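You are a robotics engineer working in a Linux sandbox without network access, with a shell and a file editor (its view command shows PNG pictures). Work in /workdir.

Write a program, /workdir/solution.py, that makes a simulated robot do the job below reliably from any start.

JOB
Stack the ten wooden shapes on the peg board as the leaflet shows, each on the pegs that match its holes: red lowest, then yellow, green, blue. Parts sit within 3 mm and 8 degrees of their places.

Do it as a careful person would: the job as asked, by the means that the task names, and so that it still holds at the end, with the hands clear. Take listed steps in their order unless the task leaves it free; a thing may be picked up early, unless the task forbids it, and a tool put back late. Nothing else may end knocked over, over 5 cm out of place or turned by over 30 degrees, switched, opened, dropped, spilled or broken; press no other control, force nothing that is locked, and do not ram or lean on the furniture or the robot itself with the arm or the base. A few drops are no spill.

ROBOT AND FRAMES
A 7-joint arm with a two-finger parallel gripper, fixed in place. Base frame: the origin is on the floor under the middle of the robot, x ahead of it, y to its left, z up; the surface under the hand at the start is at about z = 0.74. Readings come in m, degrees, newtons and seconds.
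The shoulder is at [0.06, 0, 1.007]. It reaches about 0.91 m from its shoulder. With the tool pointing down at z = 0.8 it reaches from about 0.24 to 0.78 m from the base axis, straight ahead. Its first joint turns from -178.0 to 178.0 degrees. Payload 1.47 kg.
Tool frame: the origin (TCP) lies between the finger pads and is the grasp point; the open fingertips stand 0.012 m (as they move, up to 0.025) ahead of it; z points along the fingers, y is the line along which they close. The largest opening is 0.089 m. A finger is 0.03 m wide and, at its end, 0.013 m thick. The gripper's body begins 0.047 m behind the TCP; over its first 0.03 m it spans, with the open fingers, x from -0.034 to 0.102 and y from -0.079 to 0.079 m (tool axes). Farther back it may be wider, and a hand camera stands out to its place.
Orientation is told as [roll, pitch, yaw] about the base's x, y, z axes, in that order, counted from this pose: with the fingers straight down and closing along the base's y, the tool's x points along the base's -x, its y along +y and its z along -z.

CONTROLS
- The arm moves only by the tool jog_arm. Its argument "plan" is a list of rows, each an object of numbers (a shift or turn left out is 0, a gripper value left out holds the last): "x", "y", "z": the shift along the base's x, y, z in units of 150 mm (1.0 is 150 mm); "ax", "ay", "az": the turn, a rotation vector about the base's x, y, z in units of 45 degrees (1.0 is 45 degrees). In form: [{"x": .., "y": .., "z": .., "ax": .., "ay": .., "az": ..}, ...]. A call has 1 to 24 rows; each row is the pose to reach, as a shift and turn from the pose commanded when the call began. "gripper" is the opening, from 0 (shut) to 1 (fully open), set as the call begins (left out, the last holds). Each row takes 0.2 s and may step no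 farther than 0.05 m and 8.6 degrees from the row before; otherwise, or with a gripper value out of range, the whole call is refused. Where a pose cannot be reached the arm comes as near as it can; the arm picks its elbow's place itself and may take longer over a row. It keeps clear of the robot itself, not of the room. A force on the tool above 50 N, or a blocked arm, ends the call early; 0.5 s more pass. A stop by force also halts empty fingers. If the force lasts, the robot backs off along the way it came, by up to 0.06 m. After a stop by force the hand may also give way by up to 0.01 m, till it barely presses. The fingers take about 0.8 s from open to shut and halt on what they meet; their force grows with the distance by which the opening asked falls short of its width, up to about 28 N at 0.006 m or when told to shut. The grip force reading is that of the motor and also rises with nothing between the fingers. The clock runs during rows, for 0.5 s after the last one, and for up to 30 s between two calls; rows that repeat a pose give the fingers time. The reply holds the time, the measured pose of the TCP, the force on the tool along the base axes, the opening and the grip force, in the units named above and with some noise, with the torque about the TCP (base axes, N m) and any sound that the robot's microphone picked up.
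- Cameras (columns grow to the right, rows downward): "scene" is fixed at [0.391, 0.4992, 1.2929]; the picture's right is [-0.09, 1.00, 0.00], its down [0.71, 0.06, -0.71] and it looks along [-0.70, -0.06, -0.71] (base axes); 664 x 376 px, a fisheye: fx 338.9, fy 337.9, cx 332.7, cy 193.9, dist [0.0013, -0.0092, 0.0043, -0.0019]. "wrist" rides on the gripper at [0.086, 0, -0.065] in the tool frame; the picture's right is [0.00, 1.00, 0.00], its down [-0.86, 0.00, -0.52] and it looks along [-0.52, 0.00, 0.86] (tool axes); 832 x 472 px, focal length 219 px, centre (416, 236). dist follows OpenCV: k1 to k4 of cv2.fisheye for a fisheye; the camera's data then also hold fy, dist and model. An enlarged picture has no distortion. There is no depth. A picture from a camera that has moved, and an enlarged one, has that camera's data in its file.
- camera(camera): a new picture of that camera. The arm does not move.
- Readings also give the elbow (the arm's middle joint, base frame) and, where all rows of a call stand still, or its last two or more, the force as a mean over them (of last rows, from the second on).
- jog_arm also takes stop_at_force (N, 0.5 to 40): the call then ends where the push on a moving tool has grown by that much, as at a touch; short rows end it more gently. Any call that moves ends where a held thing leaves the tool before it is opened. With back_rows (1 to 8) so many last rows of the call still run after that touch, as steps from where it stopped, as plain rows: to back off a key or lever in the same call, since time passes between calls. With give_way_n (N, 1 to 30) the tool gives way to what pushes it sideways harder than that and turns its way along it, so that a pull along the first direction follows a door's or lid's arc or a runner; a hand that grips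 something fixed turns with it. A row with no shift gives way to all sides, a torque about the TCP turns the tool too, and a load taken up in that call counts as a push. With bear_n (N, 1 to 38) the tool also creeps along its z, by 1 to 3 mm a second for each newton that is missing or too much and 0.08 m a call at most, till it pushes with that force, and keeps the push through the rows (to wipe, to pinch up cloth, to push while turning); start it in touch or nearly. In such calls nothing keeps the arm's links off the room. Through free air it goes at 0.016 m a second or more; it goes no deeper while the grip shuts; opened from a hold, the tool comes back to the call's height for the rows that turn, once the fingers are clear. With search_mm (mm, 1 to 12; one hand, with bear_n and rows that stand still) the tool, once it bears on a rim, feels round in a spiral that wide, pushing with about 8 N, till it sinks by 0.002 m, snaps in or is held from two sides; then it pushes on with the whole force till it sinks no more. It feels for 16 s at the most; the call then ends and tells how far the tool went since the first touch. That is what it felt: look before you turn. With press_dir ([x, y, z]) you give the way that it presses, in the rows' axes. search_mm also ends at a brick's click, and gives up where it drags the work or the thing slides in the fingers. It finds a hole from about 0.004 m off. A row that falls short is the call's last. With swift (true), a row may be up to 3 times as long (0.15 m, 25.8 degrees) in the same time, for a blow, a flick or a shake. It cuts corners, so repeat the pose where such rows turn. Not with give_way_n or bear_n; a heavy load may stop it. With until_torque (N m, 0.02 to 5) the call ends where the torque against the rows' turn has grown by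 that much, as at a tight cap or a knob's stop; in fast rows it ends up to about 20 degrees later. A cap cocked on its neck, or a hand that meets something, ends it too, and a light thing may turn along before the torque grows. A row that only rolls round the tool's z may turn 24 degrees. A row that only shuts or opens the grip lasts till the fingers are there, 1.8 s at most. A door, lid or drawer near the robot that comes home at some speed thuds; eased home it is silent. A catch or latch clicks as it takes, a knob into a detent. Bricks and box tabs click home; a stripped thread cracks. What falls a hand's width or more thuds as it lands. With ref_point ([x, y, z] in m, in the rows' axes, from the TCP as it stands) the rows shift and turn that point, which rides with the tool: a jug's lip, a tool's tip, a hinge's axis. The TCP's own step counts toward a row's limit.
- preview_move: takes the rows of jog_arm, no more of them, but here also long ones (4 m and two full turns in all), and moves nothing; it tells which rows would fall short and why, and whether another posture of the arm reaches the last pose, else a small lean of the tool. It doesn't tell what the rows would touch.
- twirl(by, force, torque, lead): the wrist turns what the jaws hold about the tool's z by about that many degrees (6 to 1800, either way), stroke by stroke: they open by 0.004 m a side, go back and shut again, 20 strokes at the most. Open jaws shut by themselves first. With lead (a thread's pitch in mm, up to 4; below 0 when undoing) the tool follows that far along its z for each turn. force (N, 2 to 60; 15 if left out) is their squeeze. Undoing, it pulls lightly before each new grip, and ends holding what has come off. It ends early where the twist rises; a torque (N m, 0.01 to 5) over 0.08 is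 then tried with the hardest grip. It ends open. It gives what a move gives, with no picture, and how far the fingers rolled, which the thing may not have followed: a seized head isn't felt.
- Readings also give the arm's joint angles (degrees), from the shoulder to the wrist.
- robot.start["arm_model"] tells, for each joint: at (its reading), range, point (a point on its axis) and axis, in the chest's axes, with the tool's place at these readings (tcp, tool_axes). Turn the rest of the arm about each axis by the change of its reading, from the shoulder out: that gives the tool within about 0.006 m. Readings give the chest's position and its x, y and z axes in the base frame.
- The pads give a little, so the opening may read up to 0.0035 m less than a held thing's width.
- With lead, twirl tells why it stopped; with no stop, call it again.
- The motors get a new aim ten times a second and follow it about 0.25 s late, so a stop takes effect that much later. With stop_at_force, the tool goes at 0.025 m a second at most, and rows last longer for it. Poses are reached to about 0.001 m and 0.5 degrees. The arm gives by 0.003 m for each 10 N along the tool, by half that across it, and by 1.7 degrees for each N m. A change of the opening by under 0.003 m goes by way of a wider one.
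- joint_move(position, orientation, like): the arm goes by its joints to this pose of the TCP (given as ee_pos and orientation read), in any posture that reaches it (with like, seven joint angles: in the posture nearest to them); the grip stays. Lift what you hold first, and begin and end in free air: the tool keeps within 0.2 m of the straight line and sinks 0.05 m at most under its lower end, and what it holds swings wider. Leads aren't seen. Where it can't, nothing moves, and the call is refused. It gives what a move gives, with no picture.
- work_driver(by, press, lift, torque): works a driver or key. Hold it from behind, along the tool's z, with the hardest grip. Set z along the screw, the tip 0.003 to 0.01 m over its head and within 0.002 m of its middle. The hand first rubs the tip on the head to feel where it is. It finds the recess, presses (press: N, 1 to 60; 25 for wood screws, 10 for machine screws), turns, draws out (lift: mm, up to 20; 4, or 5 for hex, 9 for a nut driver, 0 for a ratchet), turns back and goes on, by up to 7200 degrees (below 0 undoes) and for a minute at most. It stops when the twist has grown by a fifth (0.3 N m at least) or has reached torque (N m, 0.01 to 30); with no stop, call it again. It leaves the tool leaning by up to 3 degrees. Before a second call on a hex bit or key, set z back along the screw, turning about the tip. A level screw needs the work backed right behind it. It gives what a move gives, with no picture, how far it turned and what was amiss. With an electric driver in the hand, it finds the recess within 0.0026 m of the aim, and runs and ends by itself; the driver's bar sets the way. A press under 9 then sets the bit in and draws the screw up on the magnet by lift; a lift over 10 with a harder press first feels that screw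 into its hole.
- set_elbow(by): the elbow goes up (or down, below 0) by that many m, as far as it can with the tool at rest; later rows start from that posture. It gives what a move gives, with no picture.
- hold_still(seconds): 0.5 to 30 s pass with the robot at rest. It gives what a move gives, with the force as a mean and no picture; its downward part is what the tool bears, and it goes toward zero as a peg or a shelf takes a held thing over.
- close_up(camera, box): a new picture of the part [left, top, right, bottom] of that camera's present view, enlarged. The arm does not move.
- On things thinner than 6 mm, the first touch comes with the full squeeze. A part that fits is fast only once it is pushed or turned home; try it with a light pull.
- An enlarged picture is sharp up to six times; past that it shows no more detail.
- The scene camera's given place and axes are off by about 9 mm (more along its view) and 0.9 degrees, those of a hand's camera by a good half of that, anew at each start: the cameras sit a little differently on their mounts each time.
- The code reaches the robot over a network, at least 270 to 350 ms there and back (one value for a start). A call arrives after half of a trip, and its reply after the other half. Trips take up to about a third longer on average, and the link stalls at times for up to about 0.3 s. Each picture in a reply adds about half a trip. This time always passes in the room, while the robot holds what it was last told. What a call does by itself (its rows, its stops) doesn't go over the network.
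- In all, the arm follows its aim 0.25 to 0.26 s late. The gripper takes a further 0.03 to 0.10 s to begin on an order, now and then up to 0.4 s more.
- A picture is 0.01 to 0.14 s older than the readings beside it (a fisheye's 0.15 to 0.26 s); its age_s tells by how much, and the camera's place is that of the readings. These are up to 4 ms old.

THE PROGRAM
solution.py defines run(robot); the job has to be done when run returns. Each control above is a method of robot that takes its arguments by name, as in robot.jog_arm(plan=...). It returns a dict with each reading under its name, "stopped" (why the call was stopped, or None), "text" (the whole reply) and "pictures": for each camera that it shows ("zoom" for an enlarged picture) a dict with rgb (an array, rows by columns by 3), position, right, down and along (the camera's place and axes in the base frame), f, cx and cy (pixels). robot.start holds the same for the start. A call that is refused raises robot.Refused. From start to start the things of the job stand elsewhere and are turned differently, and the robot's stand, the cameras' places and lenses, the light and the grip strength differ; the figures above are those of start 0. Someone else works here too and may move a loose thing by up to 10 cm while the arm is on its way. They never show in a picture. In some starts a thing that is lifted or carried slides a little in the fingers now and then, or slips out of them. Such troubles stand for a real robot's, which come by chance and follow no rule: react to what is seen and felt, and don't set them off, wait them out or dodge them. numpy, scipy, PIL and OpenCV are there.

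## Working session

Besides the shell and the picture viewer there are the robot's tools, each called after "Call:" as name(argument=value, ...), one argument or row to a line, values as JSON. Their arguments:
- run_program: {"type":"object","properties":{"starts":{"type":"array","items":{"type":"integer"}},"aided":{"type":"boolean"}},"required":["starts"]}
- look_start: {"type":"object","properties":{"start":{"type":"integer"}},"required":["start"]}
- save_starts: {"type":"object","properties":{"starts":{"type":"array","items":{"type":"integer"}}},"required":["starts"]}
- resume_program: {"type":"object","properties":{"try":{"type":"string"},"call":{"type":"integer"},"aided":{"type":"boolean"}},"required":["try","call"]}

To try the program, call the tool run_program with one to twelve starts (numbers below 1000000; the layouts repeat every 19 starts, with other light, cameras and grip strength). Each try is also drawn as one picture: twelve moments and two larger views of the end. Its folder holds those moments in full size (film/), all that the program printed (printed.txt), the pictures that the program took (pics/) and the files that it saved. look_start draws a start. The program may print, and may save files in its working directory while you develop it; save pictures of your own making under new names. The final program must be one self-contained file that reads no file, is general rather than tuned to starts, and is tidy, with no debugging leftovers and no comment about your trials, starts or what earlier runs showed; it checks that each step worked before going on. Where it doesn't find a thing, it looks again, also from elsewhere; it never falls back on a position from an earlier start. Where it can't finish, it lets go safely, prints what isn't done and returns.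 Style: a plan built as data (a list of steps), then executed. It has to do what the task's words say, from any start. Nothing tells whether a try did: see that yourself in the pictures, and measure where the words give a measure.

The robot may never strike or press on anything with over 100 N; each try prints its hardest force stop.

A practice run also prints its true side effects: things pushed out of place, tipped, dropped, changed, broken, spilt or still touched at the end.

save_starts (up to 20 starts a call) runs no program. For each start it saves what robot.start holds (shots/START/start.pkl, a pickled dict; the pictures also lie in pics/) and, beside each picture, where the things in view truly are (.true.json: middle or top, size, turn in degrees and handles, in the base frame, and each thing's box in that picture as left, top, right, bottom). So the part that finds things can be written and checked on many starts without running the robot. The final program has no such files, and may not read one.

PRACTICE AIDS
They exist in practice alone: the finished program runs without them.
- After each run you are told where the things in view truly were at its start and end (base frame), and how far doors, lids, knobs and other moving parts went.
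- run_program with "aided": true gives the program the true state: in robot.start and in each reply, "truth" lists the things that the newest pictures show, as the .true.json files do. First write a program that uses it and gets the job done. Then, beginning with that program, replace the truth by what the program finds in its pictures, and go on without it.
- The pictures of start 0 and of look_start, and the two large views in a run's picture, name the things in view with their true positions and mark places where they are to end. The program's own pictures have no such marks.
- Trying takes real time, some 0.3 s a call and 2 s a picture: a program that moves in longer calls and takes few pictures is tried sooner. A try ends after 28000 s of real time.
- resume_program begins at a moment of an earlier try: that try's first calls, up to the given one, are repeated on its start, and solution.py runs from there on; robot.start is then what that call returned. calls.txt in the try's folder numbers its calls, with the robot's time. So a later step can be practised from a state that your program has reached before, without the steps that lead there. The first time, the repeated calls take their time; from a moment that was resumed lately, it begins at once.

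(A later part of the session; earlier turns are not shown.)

View /workdir/dev/a.png

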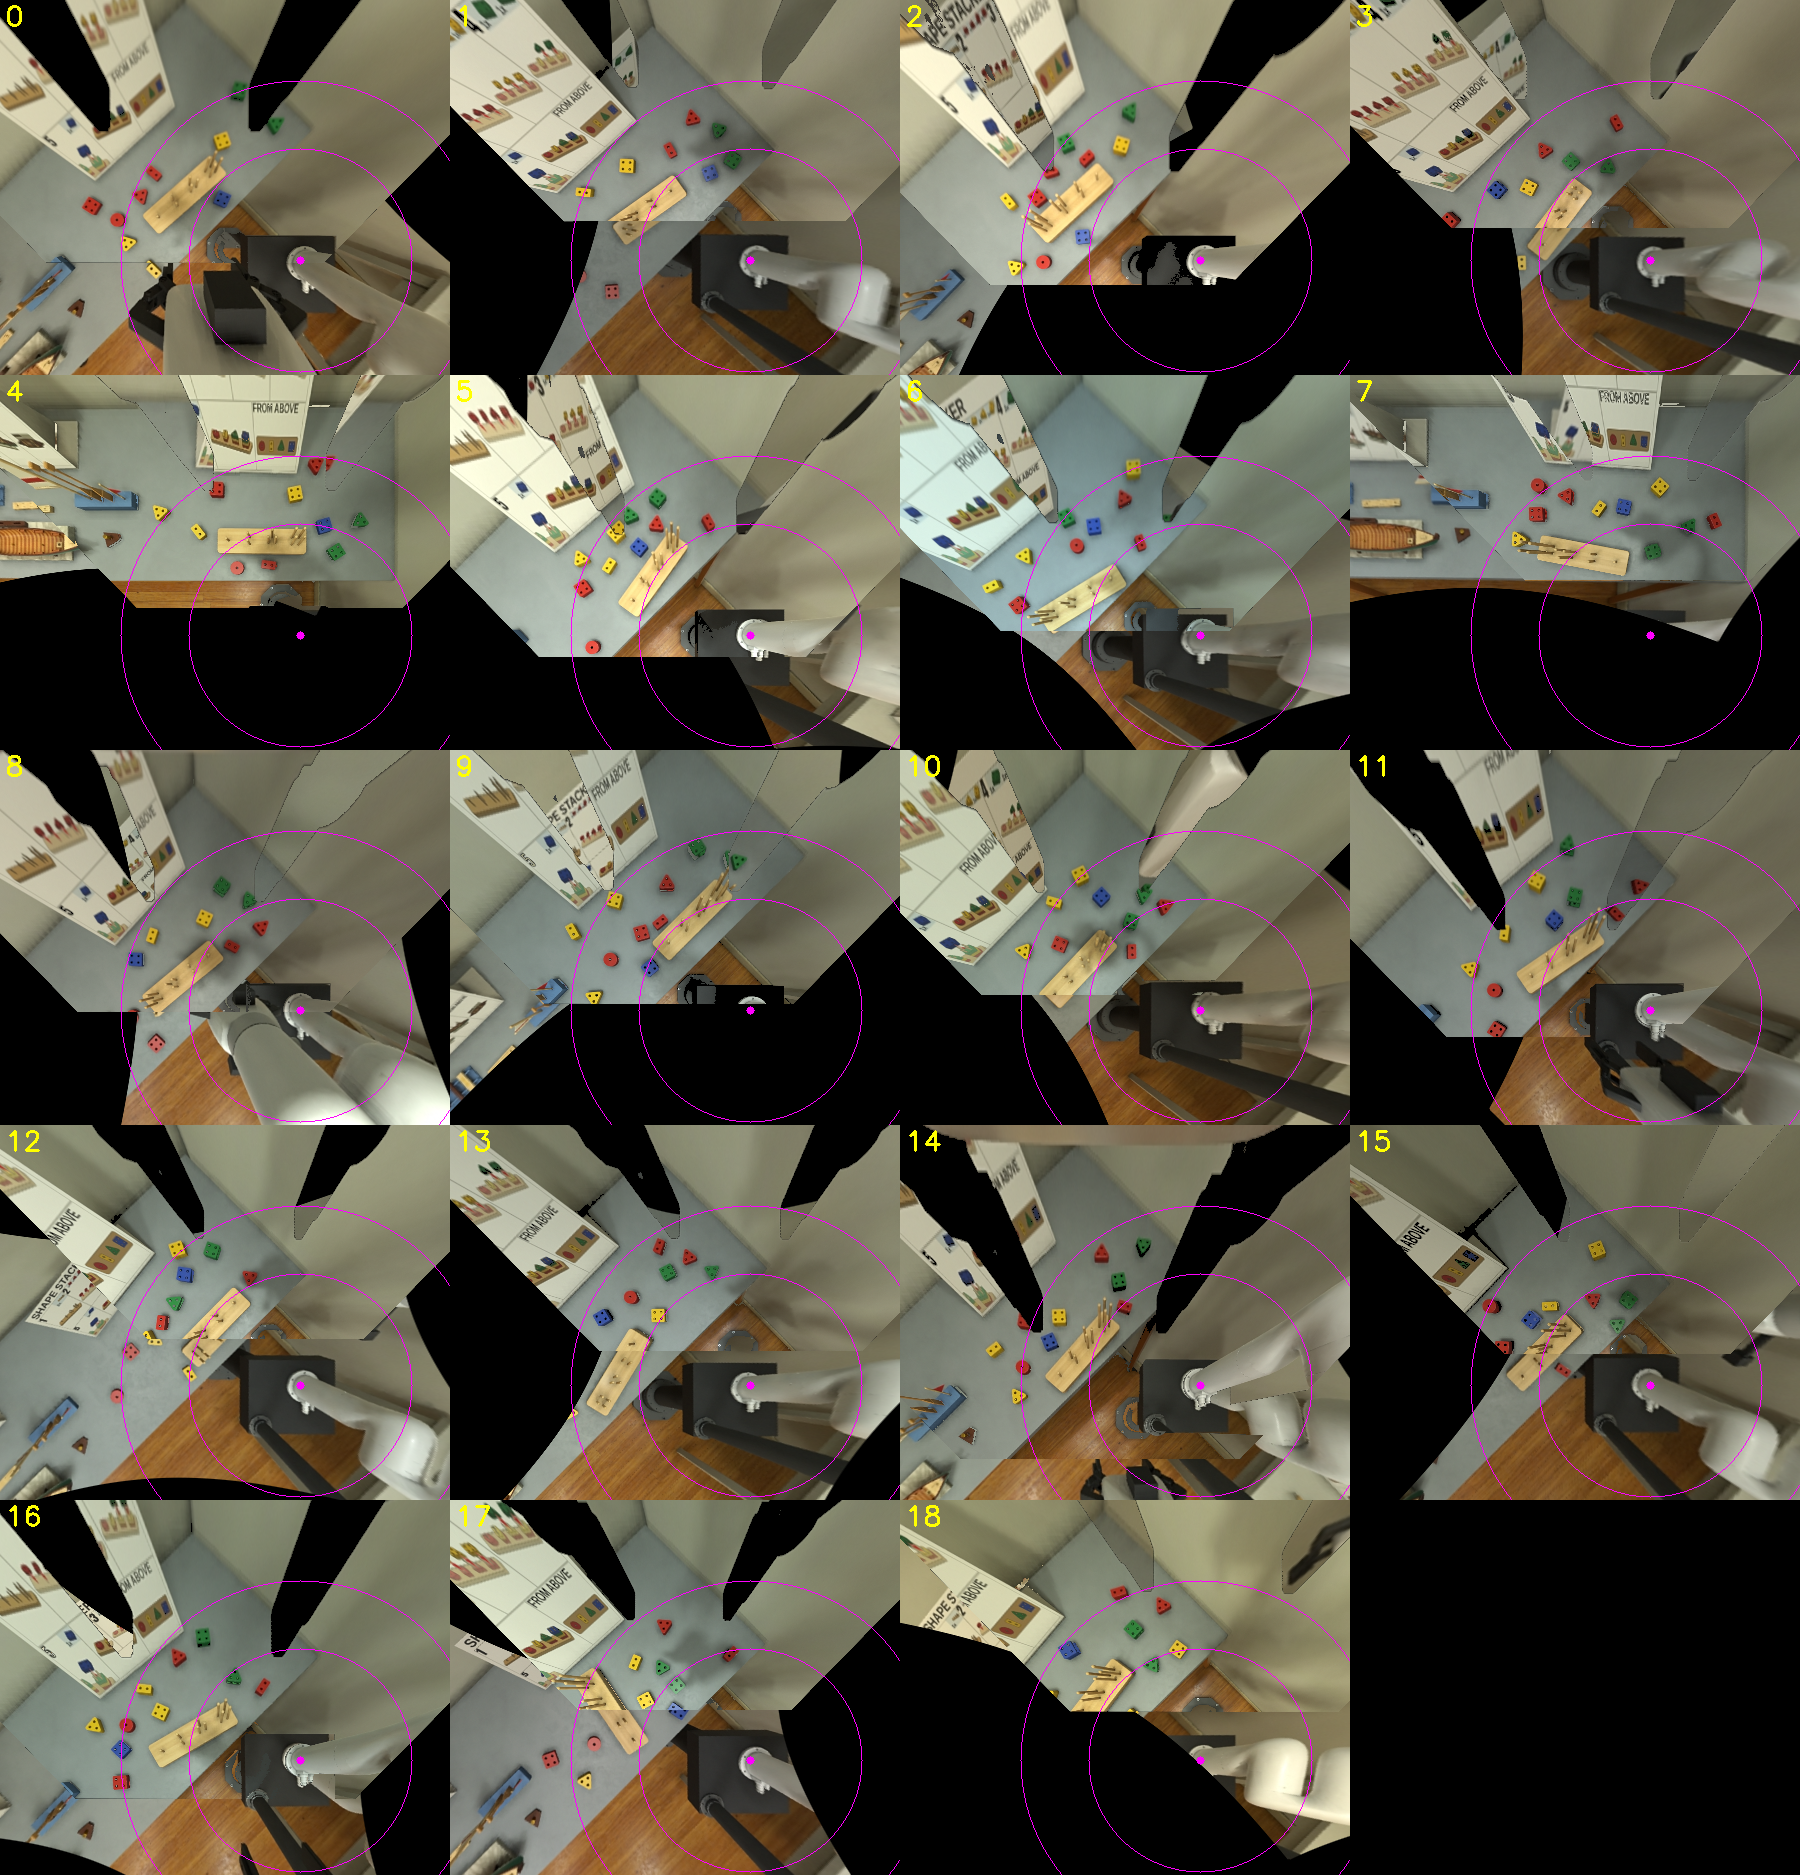

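```bash
cd /workdir; cat > dev/motion.py <<'E'
import numpy as np
from scipy.spatial.transform import Rotation as Rot
SH=np.array([0.06,0.0])
def wrap(a,period=2*np.pi): return (a+period/2)%period-period/2
def az(p): return np.arctan2(p[1]-SH[1],p[0]-SH[0])
def hand_rot(h,lean=0.): return Rot.from_euler('yz',[-lean,h]).as_matrix()@np.diag([1.,-1,-1])
def unit(a): return np.array([np.cos(a),np.sin(a)])
class Arm:
    def __init__(s,robot):
        s.robot=robot; s.read(robot.start)
    def read(s,r):
        s.last=r
        s.pos=np.array(r['ee_pos']); s.rot=Rot.from_euler('xyz',r['orientation'],degrees=True).as_matrix()@np.diag([-1.,1,-1])
        y=s.rot[:,1]; s.heading=np.arctan2(y[0],-y[1]); s.lean=np.arctan2(s.rot[:2,2]@unit(s.heading),-s.rot[2,2])
        return r
    def move(s,pos,h=None,lean=0.,step=.04,**kw):
        pos=np.array(pos,float); h=s.heading if h is None else h
        w0=wrap(s.heading-az(s.pos)); w1=wrap(h-az(pos)); p0=s.pos.copy(); l0=s.lean
        n=1
        while True:
            P=[];R=[]
            for k in range(n+1):
                u=k/n; p=p0+(pos-p0)*u; P.append(p); R.append(hand_rot(az(p)+w0+(w1-w0)*u,l0+(lean-l0)*u))
            if np.linalg.norm(pos-p0)/n<=step and max(Rot.from_matrix(R[i+1]@R[i].T).magnitude() for i in range(n))<np.radians(7.8): break
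            n+=1
        P=P[1:];R=R[1:]
        for i in range(0,n,20):
            rows=[dict(zip(['x','y','z','ax','ay','az'],map(float,np.r_[(p-s.pos)/.15,Rot.from_matrix(r@s.rot.T).as_rotvec()/(np.pi/4)]))) for p,r in zip(P[i:i+20],R[i:i+20])]
            r=s.read(s.robot.jog_arm(plan=rows,**kw))
            if r['stopped']: break
        print('move',np.round(pos,4),round(np.degrees(h),1),'err mm',np.round((s.pos-pos)*1e3,1),'deg',np.round(Rot.from_matrix(s.rot@hand_rot(h,lean).T).as_rotvec(degrees=True),1),r['joint angles'],r['contact_force'],r['grip_width'],r['t'],r['stopped'])
        return r
E
cat dev/motion.py > solution.py; cat >> solution.py <<'E'
BOARD={0:(.315,.461,-49),1:(.261,.409,126),2:(.275,.503,133),3:(.225,.369,-37),4:(.433,.154,-91),5:(.294,.393,-36),6:(.208,.462,121),7:(.379,.26,80),8:(.186,.468,130),9:(.412,.239,-45),10:(.215,.487,-44),11:(.252,.357,-56),12:(.292,.341,136),13:(.119,.521,149),14:(.178,.468,-41),15:(.191,.417,-45),16:(.155,.417,-60),17:(.267,.55,34),18:(.309,.394,-37)}
def box_for(robot,pic,P):
    d=P-pic['position']; z=d@pic['along']; u=pic['f']*(d@pic['right'])/z+pic['cx']; v=pic['f']*(d@pic['down'])/z+pic['cy']
    return [int(max(0,u.min())),int(max(0,v.min())),int(min(832,u.max())),int(min(472,v.max()))]
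def run(robot):
    a=Arm(robot)
    b=[t for t in robot.start['truth'] if t['name']=='peg board'][0]
    c=np.array(b['centre'][:2]); yaw=np.radians(b['yaw']); a0=az(c)
    a.move(np.r_[SH+.45*unit(np.radians(np.degrees(a0)-10)),1.0])
    for d in (-35,-5,25):
        h=a0+np.radians(d)
        a.move(np.r_[SH+.45*unit(h),.98],h,np.radians(30))
        robot.camera(camera='wrist')
    ex,ey=unit(yaw),unit(yaw+np.pi/2)
    C=np.array([np.r_[c+i*.19*ex+j*.07*ey,z] for i in(-1,1) for j in (-1,1) for z in(.74,.8)])
    V=[(yaw+np.pi/2,0,.0,.92),(yaw-np.pi/2,0,0.,.92),(yaw+np.pi,0,.06,.92),(yaw,0,.06,.92)]
    V=[v for v in V]
    V.sort(key=lambda v:wrap(v[0]-a0))
    for h,l,off,z in V:
        w=np.clip(wrap(h-a0),-np.radians(155),np.radians(155)); h=a0+w
        a.move(np.r_[c+off*unit(h),z],h,l)
        pic=robot.camera(camera='wrist')['pictures']['wrist']
        robot.close_up(camera='wrist',box=box_for(robot,pic,C))
    h=yaw+np.pi
    if abs(wrap(h-a0))<np.radians(160):
        for x,z in((.12,.875),(.04,.86)):
            a.move(np.r_[c+x*ex,.92],h); a.move(np.r_[c+x*ex,z],h)
            robot.close_up(camera='wrist',box=[280,170,552,340])
        a.move(np.r_[c,.95])
E
```

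```text
(no output)
```

Call:
run_program(
  starts=[0,1,4,6,13,15,17],
  aided=true,
)

```text
start 0: the program ran to its end; ended at 43 s after 27 calls; force stops 0; side effects: none; picture: runs/004_start0/film.png
truly, at the start (base frame, m): peg board middle [0.315, 0.461, 0.788], turned -49.0 degrees; wooden circle middle [0.223, 0.716, 0.748], turned 93.0 degrees; wooden oblong middle [0.4, 0.577, 0.748], turned 140.0 degrees; wooden oblong middle [0.039, 0.587, 0.748], turned 135.0 degrees; wooden triangle middle [0.319, 0.623, 0.748], turned -133.0 degrees; wooden triangle middle [0.129, 0.678, 0.748], turned 72.0 degrees; wooden triangle middle [0.588, 0.121, 0.748], turned -29.0 degrees; wooden square middle [0.276, 0.814, 0.748], turned -33.0 degrees; wooden square middle [0.521, 0.318, 0.748], turned -71.0 degrees; wooden square middle [0.711, 0.254, 0.748], turned 169.0 degrees; wooden square middle [0.302, 0.317, 0.748], turned -24.0 degrees
truly, at the end (base frame, m): peg board middle [0.315, 0.461, 0.788], turned -49.0 degrees; wooden circle middle [0.223, 0.716, 0.748], turned 93.0 degrees; wooden oblong middle [0.4, 0.577, 0.748], turned 140.0 degrees; wooden oblong middle [0.039, 0.587, 0.748], turned 135.0 degrees; wooden triangle middle [0.319, 0.623, 0.748], turned -133.0 degrees; wooden triangle middle [0.129, 0.678, 0.748], turned 72.0 degrees; wooden triangle middle [0.588, 0.121, 0.748], turned -29.0 degrees; wooden square middle [0.276, 0.814, 0.748], turned -33.0 degrees; wooden square middle [0.521, 0.318, 0.748], turned -71.0 degrees; wooden square middle [0.711, 0.254, 0.748], turned 169.0 degrees; wooden square middle [0.302, 0.317, 0.748], turned -24.0 degrees; shape stacker leaflet middle [0.588, 0.717, 0.873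], turned -47.0 degrees
move [0.3429 0.35   1.    ] 180.0 err mm [ 0.  -0.6  1.1] deg [0.  0.  0.3] [58.1, -5.0, -6.8, 116.8, -0.6, 68.2, -128.7] [-0.6, -0.4, 0.2] 0.0891 1.7 None
move [0.4643 0.1976 0.98  ] 26.1 err mm [ 0.1 -0.3 -0.8] deg [-0.3 -0.  -0.1] [23.0, -21.7, 3.2, 148.5, 2.1, 23.2, -1.5] [0.1, 0.5, 0.2] 0.0891 7.8 None
move [0.3113 0.3733 0.98  ] 56.1 err mm [-1.3  0.3  0.8] deg [-0.2 -0.1 -0.1] [44.0, -22.4, 12.7, 148.3, 10.3, 24.0, -7.3] [0.5, -0.1, 0.5] 0.0891 10.7 None
move [0.091  0.4489 0.98  ] 86.1 err mm [ 0.4 -0.3 -1.6] deg [0.  0.1 0.2] [65.2, -23.1, 21.6, 148.2, 19.1, 24.4, -14.1] [0.3, -0.1, -0.1] 0.0891 13.3 None
move [0.3544 0.4157 0.92  ] -49.0 err mm [ 1.3 -0.6  1. ] deg [ 0.  0. -0.] [21.4, 12.3, 35.3, 112.2, -8.3, 58.1, 109.6] [-0.7, 0.1, 0.8] 0.0891 18.7 None
move [0.315 0.461 0.92 ] 41.0 err mm [-1.3  0.  -0.2] deg [ 0.1 -0.2 -0.2] [19.0, 18.4, 46.8, 108.2, -15.6, 59.8, 31.4] [-0.9, -0.9, -0.4] 0.0891 23.2 None
move [0.2756 0.5063 0.92  ] 131.0 err mm [0.3 1.5 0.4] deg [-0.1  0.1  0.4] [15.6, 32.7, 62.8, 100.2, -31.4, 67.0, -43.7] [0.5, -0.1, 1.0] 0.0891 27.8 None
move [0.315 0.461 0.92 ] 216.1 err mm [-0.4 -0.2  0.7] deg [ 0.2 -0.4  0. ] [-3.1, 41.4, 80.2, 105.9, -43.7, 71.6, -125.5] [-0.2, -0.5, 0.4] 0.0891 32.1 None
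move [0.3937 0.3704 0.92  ] 131.0 err mm [ 0.6 -0.7 -1.4] deg [ 0.1  0.1 -0.7] [-18.2, 23.9, 73.1, 114.0, -26.1, 61.3, -63.7] [0.1, 0.8, -0.2] 0.0891 36.4 None
move [0.3937 0.3704 0.875 ] 131.0 err mm [-0.   1.2  0.7] deg [0.  0.1 0.4] [-14.2, 28.5, 68.6, 116.5, -31.9, 56.9, -60.7] [0.1, 0.1, 0.1] 0.0891 37.8 None
move [0.3412 0.4308 0.92  ] 131.0 err mm [ 0.3 -1.4 -0.9] deg [0.1 0.1 0. ] [-5.1, 26.9, 70.3, 110.3, -28.5, 63.0, -54.1] [-0.1, 0.6, 0.0] 0.0891 39.9 None
move [0.3412 0.4308 0.86  ] 131.0 err mm [-0.7  1.4  0.1] deg [0. 0. 0.] [0.4, 31.7, 63.4, 113.5, -34.4, 56.3, -50.3] [-0.6, -0.1, 0.3] 0.0891 41.2 None
move [0.315 0.461 0.95 ] 131.0 err mm [ 0.1 -2.2  1.1] deg [ 0.1 -0.  -0. ] [0.6, 26.9, 70.7, 104.7, -27.4, 68.1, -50.9] [-0.4, -0.5, 0.0] 0.0891 43.3 None

start 1: the program ran to its end; ended at 49 s after 27 calls; force stops 0; side effects: none; picture: runs/004_start1/film.png
truly, at the start (base frame, m): peg board middle [0.261, 0.409, 0.788], turned 126.0 degrees; wooden circle middle [0.001, 0.698, 0.748], turned -111.0 degrees; wooden oblong middle [0.494, 0.313, 0.748], turned 119.0 degrees; wooden oblong middle [0.329, 0.643, 0.748], turned 173.0 degrees; wooden triangle middle [0.618, 0.222, 0.748], turned 164.0 degrees; wooden triangle middle [0.117, 0.726, 0.748], turned 44.0 degrees; wooden triangle middle [0.569, 0.127, 0.748], turned 75.0 degrees; wooden square middle [-0.061, 0.571, 0.748], turned -176.0 degrees; wooden square middle [0.432, 0.479, 0.748], turned 178.0 degrees; wooden square middle [0.456, 0.07, 0.748], turned 146.0 degrees; wooden square middle [0.405, 0.158, 0.748], turned 112.0 degrees
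truly, at the end (base frame, m): peg board middle [0.261, 0.409, 0.788], turned 126.0 degrees; wooden circle middle [0.001, 0.698, 0.748], turned -111.0 degrees; wooden oblong middle [0.494, 0.313, 0.748], turned 119.0 degrees; wooden oblong middle [0.329, 0.643, 0.748], turned 173.0 degrees; wooden triangle middle [0.618, 0.222, 0.748], turned 164.0 degrees; wooden triangle middle [0.117, 0.726, 0.748], turned 44.0 degrees; wooden triangle middle [0.569, 0.127, 0.748], turned 75.0 degrees; wooden square middle [-0.061, 0.571, 0.748], turned -176.0 degrees; wooden square middle [0.432, 0.479, 0.748], turned 178.0 degrees; wooden square middle [0.456, 0.07, 0.748], turned 146.0 degrees; wooden square middle [0.405, 0.158, 0.748], turned 112.0 degrees; shape stacker leaflet middle [0.539, 0.666, 0.873], turned -47.0 degrees
move [0.3256 0.3633 1.    ] 180.0 err mm [0.3 0.3 1.4] deg [-0.3  0.  -0.2] [87.5, -5.5, -32.3, 116.4, -3.4, 68.6, -123.2] [0.1, 0.0, 0.3] 0.0888 2.0 None
move [0.4542 0.217  0.98  ] 28.8 err mm [-0.   0.1 -0.9] deg [-0.2 -0.2  0.1] [42.6, -22.3, -14.4, 148.5, -12.8, 23.5, 9.3] [-1.4, 0.2, 0.1] 0.0888 7.0 None
move [0.2929 0.385  0.98  ] 58.8 err mm [-0.4 -1.2  1. ] deg [-0.2  0.  -0.2] [62.8, -22.1, -4.1, 148.4, -3.8, 23.9, 2.9] [0.5, -0.8, 0.0] 0.0888 9.8 None
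move [0.0692 0.4499 0.98  ] 88.8 err mm [-1.7 -0.2 -0.8] deg [ 0.2 -0.1  0.2] [84.4, -21.9, 4.9, 148.8, 3.9, 22.9, -2.8] [0.7, 0.0, 1.3] 0.0888 12.8 None
move [0.2963 0.3605 0.92  ] -54.0 err mm [ 0.8  1.7 -0.9] deg [-0.2  0.2 -0.2] [41.8, -3.7, 14.7, 129.1, 1.3, 54.7, 110.0] [-0.3, 0.6, 0.3] 0.0888 18.2 None
move [0.261 0.409 0.92 ] 36.0 err mm [ 1.7 -0.3  1.1] deg [0.1 0.3 0.1] [45.7, 0.5, 17.8, 124.3, 0.3, 55.2, 27.2] [0.0, -0.5, 0.2] 0.0888 22.6 None
move [0.2257 0.4575 0.92  ] 126.0 err mm [-0.9 -0.8 -0.6] deg [-0.2 -0.1 -0.1] [46.5, 6.5, 24.5, 118.0, -3.4, 56.3, -53.1] [-0.3, 0.3, 0.1] 0.0888 27.1 None
move [0.261 0.409 0.92 ] 216.0 err mm [-0.4 -0.1  0.5] deg [-0.1  0.3  0.1] [38.5, 0.5, 25.3, 124.3, 0.0, 55.4, -152.3] [0.3, -0.4, -0.3] 0.0888 31.6 None
move [0.1905 0.5061 0.92  ] 306.0 err mm [-0.2 -0.4 -0.1] deg [-0.1  0.1 -0.3] [64.5, 12.8, 11.9, 109.2, -3.0, 58.4, 132.0] [0.6, 0.4, -0.5] 0.0888 42.0 None
move [0.1905 0.5061 0.875 ] 306.0 err mm [1.1 1.4 1.2] deg [-0.1  0.1  0. ] [64.6, 16.4, 11.7, 112.1, -4.1, 52.0, 132.3] [-0.1, -0.5, 0.2] 0.0888 43.3 None
move [0.2375 0.4414 0.92  ] 306.0 err mm [-4.6 -0.8 -0.7] deg [-0.1  0.1  0.4] [58.9, 3.8, 9.8, 120.7, -0.7, 55.6, 122.7] [0.8, -0.5, -0.5] 0.0888 45.6 None
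move [0.2375 0.4414 0.86  ] 306.0 err mm [-0.7  0.1  0.1] deg [-0.2 -0.4  0. ] [58.7, 9.3, 9.8, 124.6, -2.8, 46.3, 124.4] [-0.7, -0.2, 0.7] 0.0888 46.9 None
move [0.261 0.409 0.95 ] -54.0 err mm [ 3.4  0.9 -1.1] deg [ 0.1  0.1 -0. ] [55.0, -1.1, 8.4, 121.3, 0.3, 59.7, 117.3] [0.5, -0.2, 0.7] 0.0888 49.0 None

start 4: the program ran to its end; ended at 45 s after 27 calls; force stops 0; side effects: none; picture: runs/004_start4/film.png
truly, at the start (base frame, m): peg board middle [0.433, 0.154, 0.788], turned -91.0 degrees; wooden circle middle [0.33, 0.251, 0.748], turned 160.0 degrees; wooden oblong middle [0.342, 0.128, 0.748], turned 172.0 degrees; wooden oblong middle [0.473, 0.403, 0.748], turned -52.0 degrees; wooden triangle middle [0.739, -0.063, 0.748], turned -145.0 degrees; wooden triangle middle [0.544, 0.556, 0.748], turned 74.0 degrees; wooden triangle middle [0.511, -0.235, 0.748], turned 156.0 degrees; wooden square middle [0.64, 0.332, 0.748], turned -2.0 degrees; wooden square middle [0.62, 0.025, 0.748], turned -170.0 degrees; wooden square middle [0.393, -0.136, 0.748], turned 123.0 degrees; wooden square middle [0.495, -0.089, 0.748], turned -164.0 degrees
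truly, at the end (base frame, m): peg board middle [0.433, 0.154, 0.788], turned -91.0 degrees; wooden circle middle [0.33, 0.251, 0.748], turned 160.0 degrees; wooden oblong middle [0.342, 0.128, 0.748], turned 172.0 degrees; wooden oblong middle [0.473, 0.403, 0.748], turned -52.0 degrees; wooden triangle middle [0.739, -0.063, 0.748], turned -145.0 degrees; wooden triangle middle [0.544, 0.556, 0.748], turned 74.0 degrees; wooden triangle middle [0.511, -0.235, 0.748], turned 156.0 degrees; wooden square middle [0.64, 0.332, 0.748], turned -2.0 degrees; wooden square middle [0.62, 0.025, 0.748], turned -170.0 degrees; wooden square middle [0.393, -0.136, 0.748], turned 123.0 degrees; wooden square middle [0.495, -0.089, 0.748], turned -164.0 degrees; shape stacker leaflet middle [0.809, 0.224, 0.873], turned -92.0 degrees
move [0.4994 0.0969 1.    ] 180.0 err mm [ 0.2 -0.3  0.5] deg [-0.   0.1  0.1] [74.5, -9.6, -58.6, 116.6, -8.7, 68.8, -160.7] [-0.3, -0.3, -0.6] 0.0887 1.7 None
move [ 0.4992 -0.0979  0.98  ] -12.6 err mm [ 1.   0.8 -0.1] deg [-0.2  0.   0.2] [7.4, -22.8, -20.6, 147.9, -17.8, 24.4, 12.9] [0.1, -0.2, -0.7] 0.0887 8.8 None
move [0.4893 0.1348 0.98  ] 17.4 err mm [ 1.3 -0.2  0.8] deg [ 0.1  0.  -0.2] [28.9, -22.0, -11.9, 148.1, -10.2, 23.8, 7.6] [-0.9, 0.7, -0.1] 0.0887 11.7 None
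move [0.3644 0.3314 0.98  ] 47.4 err mm [-1.1  0.3 -1. ] deg [-0.1  0.1 -0. ] [49.1, -21.8, -1.6, 148.6, -1.5, 23.4, 1.2] [0.8, 0.2, -1.3] 0.0887 14.5 None
move [0.432 0.094 0.92 ] -91.0 err mm [-0.4 -1.1  1.5] deg [0.1 0.1 0.1] [9.3, -13.4, 4.6, 138.9, 1.4, 54.5, 103.7] [1.4, -1.1, 0.1] 0.0887 19.8 None
move [0.433 0.154 0.92 ] -1.0 err mm [ 0.4  0.9 -1. ] deg [-0.  -0.3  0.3] [20.4, -9.3, 2.1, 135.4, 0.2, 53.6, 23.0] [-0.1, 0.1, -0.9] 0.0887 24.2 None
move [0.434 0.214 0.92 ] 89.0 err mm [-0.1 -0.2 -0.4] deg [-0.2  0.2  0.2] [28.0, -4.0, 1.7, 129.6, 0.0, 54.7, -59.4] [0.2, 0.7, 0.6] 0.0887 28.7 None
move [0.433 0.154 0.92 ] 177.4 err mm [-0.2  0.5  0.6] deg [ 0.2 -0.1 -0.3] [29.1, -9.5, -6.6, 135.2, -1.1, 54.0, -153.8] [0.5, -0.2, 0.5] 0.0887 33.3 None
move [0.4309 0.034  0.92  ] 89.0 err mm [-0.2 -0.9 -1.2] deg [0.4 0.2 0. ] [15.6, -15.5, -10.3, 141.1, -2.9, 54.3, -81.6] [0.6, 0.2, 1.3] 0.0887 37.8 None
move [0.4309 0.034  0.875 ] 89.0 err mm [0.5 1.  0.8] deg [-0.2  0.1  0.1] [15.8, -10.9, -10.3, 144.6, -2.9, 46.3, -81.5] [0.3, -0.5, -0.3] 0.0887 39.1 None
move [0.4323 0.114  0.92  ] 89.0 err mm [-0.6 -0.7  0.7] deg [ 0.1 -0.2 -0.3] [20.5, -12.4, -3.4, 138.1, -0.8, 54.0, -71.1] [-0.5, -0.3, 0.3] 0.0887 41.4 None
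move [0.4323 0.114  0.86  ] 89.0 err mm [ 0.4 -0.  -0.2] deg [-0.  -0.1 -0.1] [20.5, -5.7, -3.5, 142.7, -0.6, 43.0, -71.5] [-0.2, 0.3, 1.1] 0.0887 42.6 None
move [0.433 0.154 0.95 ] 88.9 err mm [-0.4  0.4  0.2] deg [0.  0.  0.4] [22.7, -11.6, -0.1, 132.2, -0.1, 59.4, -66.7] [-0.9, 0.0, 0.3] 0.0887 44.6 None

start 6: the program ran to its end; ended at 47 s after 28 calls; force stops 0; side effects: none; picture: runs/004_start6/film.png
truly, at the start (base frame, m): peg board middle [0.208, 0.462, 0.788], turned 121.0 degrees; wooden circle middle [0.41, 0.482, 0.748], turned 74.0 degrees; wooden oblong middle [0.419, 0.238, 0.748], turned 109.0 degrees; wooden oblong middle [0.256, 0.809, 0.748], turned -155.0 degrees; wooden triangle middle [0.593, 0.304, 0.748], turned -64.0 degrees; wooden triangle middle [0.371, 0.687, 0.748], turned 4.0 degrees; wooden triangle middle [0.544, 0.108, 0.748], turned -150.0 degrees; wooden square middle [0.184, 0.708, 0.748], turned -52.0 degrees; wooden square middle [0.701, 0.263, 0.748], turned -87.0 degrees; wooden square middle [0.517, 0.522, 0.748], turned 115.0 degrees; wooden square middle [0.483, 0.416, 0.748], turned 97.0 degrees
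truly, at the end (base frame, m): peg board middle [0.208, 0.462, 0.788], turned 121.0 degrees; wooden circle middle [0.41, 0.482, 0.748], turned 74.0 degrees; wooden oblong middle [0.256, 0.809, 0.748], turned -155.0 degrees; wooden triangle middle [0.593, 0.304, 0.748], turned -64.0 degrees; wooden triangle middle [0.371, 0.687, 0.748], turned 4.0 degrees; wooden square middle [0.184, 0.708, 0.748], turned -52.0 degrees; wooden square middle [0.701, 0.263, 0.748], turned -87.0 degrees; wooden square middle [0.517, 0.522, 0.748], turned 115.0 degrees; wooden square middle [0.483, 0.416, 0.748], turned 97.0 degrees
move [0.2696 0.3982 1.    ] 180.0 err mm [ 0.7 -0.5 -1. ] deg [-0.1  0.   0. ] [60.9, -4.8, 1.2, 117.0, 0.1, 67.9, -117.9] [0.1, -0.6, -0.3] 0.0889 1.3 None
move [0.4183 0.2723 0.98  ] 37.2 err mm [-0.6 -0.1  0.5] deg [ 0.1 -0.   0. ] [28.0, -22.3, 9.6, 148.5, 8.5, 23.6, -6.2] [0.1, 0.2, 0.0] 0.0889 6.0 None
move [0.2341 0.415  0.98  ] 67.2 err mm [-1.5  0.7  2.3] deg [-0.2 -0.5  0.1] [50.4, -23.0, 17.8, 148.0, 13.9, 24.4, -9.9] [-0.7, 0.1, 0.9] 0.0889 8.6 None
move [0.0033 0.4464 0.98  ] 97.2 err mm [ 1.6  0.1 -2. ] deg [-0.2  0.1 -0.2] [71.5, -23.7, 26.3, 147.8, 23.0, 25.2, -16.8] [-0.7, 0.4, 0.3] 0.0889 11.2 None
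move [0.2389 0.4106 0.92  ] -59.0 err mm [-0.4  0.4 -0.5] deg [-0.2 -0.3  0.1] [3.8, -2.1, 62.5, 126.2, 1.9, 54.8, 124.1] [-1.4, -0.3, 0.2] 0.0889 17.8 None
move [0.208 0.462 0.92 ] 31.0 err mm [0.7 0.7 0.5] deg [-0.2 -0.   0.2] [7.6, 15.4, 68.8, 117.1, -17.0, 58.5, 53.6] [-0.1, 0.6, 0.8] 0.0889 22.1 None
move [0.1771 0.5134 0.92  ] 121.0 err mm [-0.7 -0.1 -0.6] deg [ 0.   0.1 -0.4] [14.7, 36.4, 75.7, 106.3, -38.1, 68.4, -17.5] [0.3, 0.7, -0.3] 0.0889 26.3 None
move [0.208 0.462 0.92 ] 211.0 err mm [ 1.7 -1.7  0.8] deg [0.3 0.1 0.2] [-2.9, 51.2, 94.0, 114.6, -52.7, 77.5, -102.3] [-0.1, 0.1, 0.4] 0.0889 30.6 None
move [0.1462 0.5649 0.92  ] 301.0 err mm [ 1.1  0.4 -0.9] deg [ 0.1 -0.  -0.2] [49.2, 26.4, 38.6, 96.2, -18.1, 63.6, 152.2] [-0.1, 0.8, 0.0] 0.0889 40.3 None
move [0.1462 0.5649 0.875 ] 301.0 err mm [-0.9  0.2  0.5] deg [ 0.1 -0.1  0.4] [49.0, 30.0, 38.6, 99.2, -21.6, 58.4, 154.0] [0.8, 0.3, 0.4] 0.0889 41.6 None
move [0.1874 0.4963 0.92  ] 301.0 err mm [-1.2 -0.9 -0.9] deg [ 0.3 -0.2 -0.1] [36.5, 13.5, 42.0, 112.4, -10.7, 57.6, 142.5] [-0.8, 0.1, 0.1] 0.0889 43.5 None
move [0.1874 0.4963 0.86  ] 301.0 err mm [0.5 0.9 2.6] deg [-0.2  0.2 -0.1] [38.9, 19.6, 39.3, 115.0, -15.7, 50.8, 145.7] [-0.3, 0.3, -0.7] 0.0889 44.8 None
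move [0.208 0.462 0.95 ] -59.1 err mm [ 0.9 -0.2 -0.9] deg [-0.1  0.1  0. ] [32.0, 5.3, 41.2, 115.2, -3.9, 61.0, 134.1] [-0.4, -0.6, 1.3] 0.0889 46.8 None

start 13: the program ran to its end; ended at 50 s after 27 calls; force stops 0; side effects: none; picture: runs/004_start13/film.png
truly, at the start (base frame, m): peg board middle [0.119, 0.521, 0.788], turned 149.0 degrees; wooden circle middle [0.41, 0.481, 0.748], turned 35.0 degrees; wooden oblong middle [0.616, 0.37, 0.748], turned -111.0 degrees; wooden oblong middle [0.219, 0.684, 0.748], turned -38.0 degrees; wooden triangle middle [0.579, 0.253, 0.748], turned -68.0 degrees; wooden triangle middle [-0.035, 0.704, 0.748], turned 178.0 degrees; wooden triangle middle [0.52, 0.152, 0.748], turned -145.0 degrees; wooden square middle [0.153, 0.743, 0.748], turned 177.0 degrees; wooden square middle [0.337, 0.369, 0.748], turned 92.0 degrees; wooden square middle [0.512, 0.334, 0.748], turned -62.0 degrees; wooden square middle [0.327, 0.595, 0.748], turned 121.0 degrees
truly, at the end (base frame, m): peg board middle [0.119, 0.521, 0.788], turned 149.0 degrees; wooden circle middle [0.41, 0.481, 0.748], turned 35.0 degrees; wooden oblong middle [0.616, 0.37, 0.748], turned -111.0 degrees; wooden oblong middle [0.219, 0.684, 0.748], turned -38.0 degrees; wooden triangle middle [0.579, 0.253, 0.748], turned -68.0 degrees; wooden triangle middle [-0.035, 0.704, 0.748], turned 178.0 degrees; wooden triangle middle [0.52, 0.152, 0.748], turned -145.0 degrees; wooden square middle [0.153, 0.743, 0.748], turned 177.0 degrees; wooden square middle [0.337, 0.369, 0.748], turned 92.0 degrees; wooden square middle [0.512, 0.334, 0.748], turned -62.0 degrees; wooden square middle [0.327, 0.595, 0.748], turned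 121.0 degrees; pennant middle [0.023, 0.89, 0.783], turned 135.0 degrees
move [0.1875 0.4316 1.    ] 180.0 err mm [0.4 0.  1.4] deg [ 0.  -0.1  0.3] [86.9, -5.0, -12.9, 116.7, -1.3, 68.2, -105.8] [0.0, 1.0, 0.1] 0.0887 3.7 None
move [0.3579 0.3372 0.98  ] 48.5 err mm [-0.3  0.1 -0.8] deg [-0.1  0.1 -0.1] [51.5, -21.7, -3.0, 148.6, -2.9, 23.2, 2.4] [-0.1, 0.5, -0.2] 0.0887 9.0 None
move [0.1494 0.441  0.98  ] 78.5 err mm [-1.1  0.1  0.1] deg [ 0.   0.2 -0.1] [73.6, -21.9, 5.4, 148.5, 4.4, 23.4, -2.8] [0.0, -0.1, 0.0] 0.0887 11.8 None
move [-0.0831  0.4266  0.98  ] 108.5 err mm [ 1.6 -0.  -1.1] deg [ 0.3  0.  -0.1] [93.7, -22.7, 15.4, 148.8, 13.4, 23.2, -9.9] [-1.0, 0.1, 0.6] 0.0887 14.6 None
move [0.1704 0.4901 0.92  ] -31.0 err mm [-0.2 -0.6  1.1] deg [-0.   0.1 -0.1] [50.0, 9.9, 28.7, 114.1, -5.4, 57.4, 112.4] [0.5, 0.4, 0.1] 0.0887 19.9 None
move [0.119 0.521 0.92 ] 59.0 err mm [0.2 0.6 0.3] deg [0.1 0.1 0.3] [50.0, 15.8, 36.6, 108.6, -10.7, 59.1, 31.8] [0.3, 0.4, 0.3] 0.0887 24.2 None
move [0.0676 0.5519 0.92  ] 149.0 err mm [ 0.  -0.3 -0.5] deg [0. 0. 0.] [46.7, 25.9, 50.0, 101.1, -22.0, 63.4, -45.0] [-0.2, 0.2, 0.3] 0.0887 28.6 None
move [0.119 0.521 0.92 ] 238.5 err mm [-0.9 -0.2 -0.3] deg [0.3 0.1 0.1] [24.0, 29.1, 69.2, 107.9, -30.3, 64.1, -134.0] [0.4, 0.0, 0.0] 0.0887 33.0 None
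move [0.0161 0.5828 0.92  ] 329.0 err mm [-0. -1.  0.] deg [0.2 0.2 0.1] [77.4, 25.1, 20.4, 93.3, -9.3, 63.1, 131.1] [0.1, -0.7, -0.7] 0.0887 43.0 None
move [0.0161 0.5828 0.875 ] 329.0 err mm [-0.2  0.9  0.1] deg [ 0.  -0.1 -0.1] [78.1, 28.4, 19.5, 95.8, -11.0, 57.6, 132.5] [0.0, -0.3, 0.3] 0.0887 44.3 None
move [0.0847 0.5416 0.92  ] 329.0 err mm [ 0.3 -0.9  0.5] deg [ 0.1 -0.1 -0.1] [70.0, 16.7, 19.2, 104.6, -6.4, 59.6, 122.9] [0.5, -0.2, -0.5] 0.0887 46.3 None
move [0.0847 0.5416 0.86  ] 329.0 err mm [-0.1  1.4  0.4] deg [-0.2  0.   0.4] [70.7, 21.9, 18.5, 107.9, -8.7, 51.8, 123.9] [-0.7, -0.7, 0.0] 0.0887 47.6 None
move [0.119 0.521 0.95 ] -30.6 err mm [-0.1 -0.5 -1.1] deg [ 0.1 -0.1 -0.2] [66.2, 11.6, 18.8, 106.3, -4.2, 62.7, 117.3] [0.6, -0.2, 0.2] 0.0887 49.6 None

start 15: the program ran to its end; ended at 41 s after 26 calls; force stops 0; side effects: none; picture: runs/004_start15/film.png
truly, at the start (base frame, m): peg board middle [0.191, 0.417, 0.788], turned -45.0 degrees; wooden circle middle [0.371, 0.618, 0.748], turned -138.0 degrees; wooden oblong middle [0.119, 0.343, 0.748], turned -34.0 degrees; wooden oblong middle [0.372, 0.392, 0.748], turned 4.0 degrees; wooden triangle middle [0.401, 0.235, 0.748], turned -26.0 degrees; wooden triangle middle [0.099, 0.702, 0.748], turned -119.0 degrees; wooden triangle middle [0.306, 0.132, 0.748], turned -147.0 degrees; wooden square middle [0.214, 0.568, 0.748], turned 177.0 degrees; wooden square middle [0.586, 0.216, 0.748], turned 112.0 degrees; wooden square middle [0.396, 0.096, 0.748], turned 51.0 degrees; wooden square middle [0.32, 0.463, 0.748], turned -130.0 degrees
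truly, at the end (base frame, m): peg board middle [0.191, 0.417, 0.788], turned -45.0 degrees; wooden circle middle [0.371, 0.618, 0.748], turned -138.0 degrees; wooden oblong middle [0.119, 0.343, 0.748], turned -34.0 degrees; wooden oblong middle [0.372, 0.392, 0.748], turned 4.0 degrees; wooden triangle middle [0.401, 0.235, 0.748], turned -26.0 degrees; wooden triangle middle [0.099, 0.702, 0.748], turned -119.0 degrees; wooden triangle middle [0.306, 0.132, 0.748], turned -147.0 degrees; wooden square middle [0.214, 0.568, 0.748], turned 177.0 degrees; wooden square middle [0.586, 0.216, 0.748], turned 112.0 degrees; wooden square middle [0.396, 0.096, 0.748], turned 51.0 degrees; wooden square middle [0.32, 0.463, 0.748], turned -130.0 degrees; shape stacker leaflet middle [0.434, 0.777, 0.873], turned -43.0 degrees
move [0.2674 0.3994 1.    ] 180.0 err mm [-1.6  1.4  0.4] deg [-0.1 -0.1 -0. ] [83.4, -5.1, -19.8, 116.8, -2.0, 68.0, -115.6] [-0.4, -0.7, -0.3] 0.0889 2.5 None
move [0.4167 0.2743 0.98  ] 37.6 err mm [ 1.6 -1.7 -0.8] deg [ 0.2 -0.1 -0.1] [44.3, -21.9, -7.4, 148.7, -5.9, 23.0, 4.1] [-0.4, 0.1, -0.1] 0.0889 7.2 None
move [0.2318 0.4159 0.98  ] 67.6 err mm [-0.8  1.1  0.8] deg [-0.2 -0.3  0.2] [65.9, -21.7, 1.9, 148.3, 0.8, 23.6, -0.6] [0.0, -0.1, 0.0] 0.0889 9.8 None
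move [8.000e-04 4.461e-01 9.800e-01] 97.6 err mm [ 2.1 -1.4  0. ] deg [-0.   0.3 -0. ] [88.5, -22.4, 9.2, 148.7, 8.7, 23.7, -6.6] [-1.0, 0.0, -0.5] 0.0889 12.5 None
move [0.2334 0.3746 0.92  ] -45.0 err mm [-1.4  0.7  0.3] deg [-0.2  0.4 -0.1] [39.3, -8.1, 25.3, 132.9, 4.5, 54.8, 106.8] [1.2, -1.0, 0.4] 0.0889 17.7 None
move [0.191 0.417 0.92 ] 45.0 err mm [ 0.7 -0.1  0.4] deg [0.1 0.1 0.1] [46.5, -3.4, 25.5, 128.5, 2.0, 54.5, 25.7] [0.5, 0.8, -0.4] 0.0889 22.0 None
move [0.1486 0.4594 0.92  ] 135.0 err mm [-1.   0.7 -1.1] deg [-0.1  0.1  0.2] [49.7, 3.3, 29.9, 121.8, -1.9, 55.4, -54.6] [0.4, 1.1, -0.9] 0.0889 26.2 None
move [0.191 0.417 0.92 ] 225.0 err mm [-0.1 -0.2  0.5] deg [ 0.1  0.2 -0.4] [45.5, -3.4, 26.7, 128.4, 2.2, 54.7, -153.7] [0.0, -1.1, -0.6] 0.0889 30.6 None
move [0.2759 0.3321 0.92  ] 135.0 err mm [-0.4 -0.6 -0.7] deg [0.1 0.1 0.1] [38.2, -11.3, 18.1, 136.7, 4.5, 54.1, -81.7] [0.3, 0.4, -0.4] 0.0889 34.8 None
move [0.2759 0.3321 0.875 ] 135.0 err mm [ 0.9 -1.   1. ] deg [-0.   0.1  0.2] [37.9, -6.9, 18.7, 140.2, 3.1, 46.3, -80.9] [-0.5, 0.4, 0.7] 0.0889 36.0 None
move [0.2193 0.3887 0.92  ] 135.0 err mm [ 2.4 -1.5 -1.6] deg [-0.  -0.1 -0.3] [42.3, -6.8, 24.6, 132.2, 3.4, 54.0, -70.0] [0.1, -0.2, -0.6] 0.0889 37.9 None
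move [0.2193 0.3887 0.86  ] 135.0 err mm [-2.3  1.4  0. ] deg [-0.3  0.1  0.2] [42.4, -0.1, 25.7, 136.1, 0.1, 44.3, -67.3] [-0.1, 0.9, 0.4] 0.0889 39.1 None
move [0.191 0.417 0.95 ] 135.2 err mm [-0.3  1.9 -0.2] deg [ 0.1  0.  -0.1] [44.2, -5.4, 27.7, 125.3, 3.0, 59.4, -64.8] [-1.1, 0.1, -1.1] 0.0889 41.0 None

start 17: the program ran to its end; ended at 45 s after 27 calls; force stops 0; side effects: none; picture: runs/004_start17/film.png
truly, at the start (base frame, m): peg board middle [0.267, 0.55, 0.788], turned 34.0 degrees; wooden circle middle [0.139, 0.622, 0.748], turned -31.0 degrees; wooden oblong middle [0.491, 0.077, 0.748], turned -133.0 degrees; wooden oblong middle [0.455, 0.452, 0.748], turned 68.0 degrees; wooden triangle middle [0.604, 0.334, 0.748], turned -154.0 degrees; wooden triangle middle [-0.001, 0.661, 0.748], turned 1.0 degrees; wooden triangle middle [0.429, 0.352, 0.748], turned 60.0 degrees; wooden square middle [0.079, 0.789, 0.748], turned 110.0 degrees; wooden square middle [0.306, 0.409, 0.748], turned -61.0 degrees; wooden square middle [0.366, 0.289, 0.748], turned 42.0 degrees; wooden square middle [0.264, 0.297, 0.748], turned 55.0 degrees
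truly, at the end (base frame, m): peg board middle [0.267, 0.55, 0.788], turned 34.0 degrees; wooden circle middle [0.139, 0.622, 0.748], turned -31.0 degrees; wooden oblong middle [0.491, 0.077, 0.748], turned -133.0 degrees; wooden oblong middle [0.455, 0.452, 0.748], turned 68.0 degrees; wooden triangle middle [0.604, 0.334, 0.748], turned -154.0 degrees; wooden triangle middle [-0.001, 0.661, 0.748], turned 1.0 degrees; wooden triangle middle [0.429, 0.352, 0.748], turned 60.0 degrees; wooden square middle [0.079, 0.789, 0.748], turned 110.0 degrees; wooden square middle [0.306, 0.409, 0.748], turned -61.0 degrees; wooden square middle [0.366, 0.289, 0.748], turned 42.0 degrees; wooden square middle [0.264, 0.297, 0.748], turned 55.0 degrees; shape stacker leaflet middle [0.558, 0.721, 0.873], turned -47.0 degrees
move [0.2892 0.3872 1.    ] 180.0 err mm [-0.9 -0.2  0.3] deg [-0.1 -0.1 -0.1] [44.7, -5.2, 14.3, 117.0, 1.2, 68.0, -121.5] [-0.1, -0.1, -0.2] 0.0887 1.8 None
move [0.4314 0.2541 0.98  ] 34.4 err mm [ 0.8  0.3 -0.9] deg [ 0.2 -0.3 -0.1] [16.0, -22.7, 19.1, 148.4, 16.7, 23.5, -12.2] [-0.2, 0.4, -0.3] 0.0887 6.7 None
move [0.2546 0.4057 0.98  ] 64.4 err mm [-1.6  0.5  0.8] deg [-0.4  0.   0.1] [37.2, -24.3, 28.1, 147.3, 23.6, 26.3, -17.2] [-0.6, 1.3, -1.0] 0.0887 9.4 None
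move [0.0257 0.4487 0.98  ] 94.4 err mm [ 2.1 -0.7 -1. ] deg [ 0.  -0.2 -0.1] [59.0, -26.3, 35.8, 147.3, 31.9, 27.1, -23.5] [-0.1, 0.3, -0.7] 0.0887 12.3 None
move [0.267 0.55  0.92 ] -56.0 err mm [ 0.3 -0.7  0.5] deg [0.1 0.2 0.4] [-63.6, -42.9, 114.7, 89.7, 40.4, 73.8, 100.8] [-0.3, 0.3, 0.3] 0.0887 19.1 None
move [0.3167 0.5836 0.92  ] 34.0 err mm [-0.6  0.9 -0.3] deg [0.  0.  0.1] [-84.4, -44.3, 134.0, 73.3, 31.4, 75.0, 15.9] [-0.2, 0.5, -0.2] 0.0887 23.6 None
move [0.267 0.55  0.92 ] 124.0 err mm [ 0.4 -0.8 -0.7] deg [ 0.4  0.  -0. ] [-83.4, -28.4, 146.1, 91.9, 17.3, 64.6, -65.6] [0.2, -0.4, 0.0] 0.0887 28.1 None
move [0.2173 0.5164 0.92  ] 214.0 err mm [ 0.3 -0.3  0.6] deg [ 0.1 -0.5 -0.2] [-82.2, -17.1, 152.7, 105.2, 8.5, 59.5, -146.6] [0.2, -0.6, 1.0] 0.0887 32.7 None
move [0.3665 0.6171 0.92  ] 214.0 err mm [0.4 0.4 0.4] deg [0.  0.5 0.1] [-105.5, -54.7, 153.8, 45.9, 21.7, 83.2, -158.4] [-1.0, 0.4, -0.7] 0.0887 36.6 None
move [0.3665 0.6171 0.875 ] 214.0 err mm [-0.2 -0.1 -0.6] deg [-0.1  0.   0.1] [-104.4, -54.1, 155.8, 54.3, 20.1, 75.1, -158.7] [0.3, -0.2, 0.3] 0.0887 38.8 None
move [0.3002 0.5724 0.92  ] 214.0 err mm [0.2 0.4 0.5] deg [ 0.   0.  -0.4] [-92.1, -34.9, 151.3, 80.4, 17.1, 69.0, -156.2] [0.3, 0.1, 0.5] 0.0887 41.1 None
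move [0.3002 0.5724 0.86  ] 214.0 err mm [ 0.2 -0.5 -0.2] deg [ 0.1 -0.   0.1] [-92.4, -37.9, 153.0, 85.8, 18.7, 60.6, -157.8] [0.0, 0.2, -0.2] 0.0887 42.4 None
move [0.267 0.55  0.95 ] -145.9 err mm [-1.4  0.8 -0.8] deg [ 0.1 -0.1 -0. ] [-87.1, -26.3, 150.6, 88.5, 13.4, 68.7, -152.9] [-0.4, -0.3, 0.7] 0.0887 44.6 None
```

```bash
cd /workdir; ls runs/004_start0/pics | grep png | tr '\n' ' '; python3 - <<'E'
import cv2,numpy as np,glob
rows=[]
for s in (0,6,13,17):
    f=sorted(glob.glob(f'runs/004_start{s}/pics/*png'))[2:]
    w=[x for x in f if 'wrist' in x]; z=[x for x in f if 'zoom' in x]
    rows.append(np.hstack([cv2.resize(cv2.imread(x),(500,284),interpolation=cv2.INTER_AREA) for x in w[:3]+[z[0]]]))
    rows.append(np.hstack([cv2.resize(cv2.imread(x),(500,284),interpolation=cv2.INTER_AREA) for x in [z[1],z[2],z[-2],z[-1]]]))
cv2.imwrite('dev/a.png',np.vstack(rows[:6]))
E
```

```text
000_scene.png 000_wrist.png 005_wrist.png 007_wrist.png 010_wrist.png 013_wrist.png 014_zoom.png 016_wrist.png 017_zoom.png 020_wrist.png 021_zoom.png 024_wrist.png 025_zoom.png 029_zoom.png 032_zoom.png 
```

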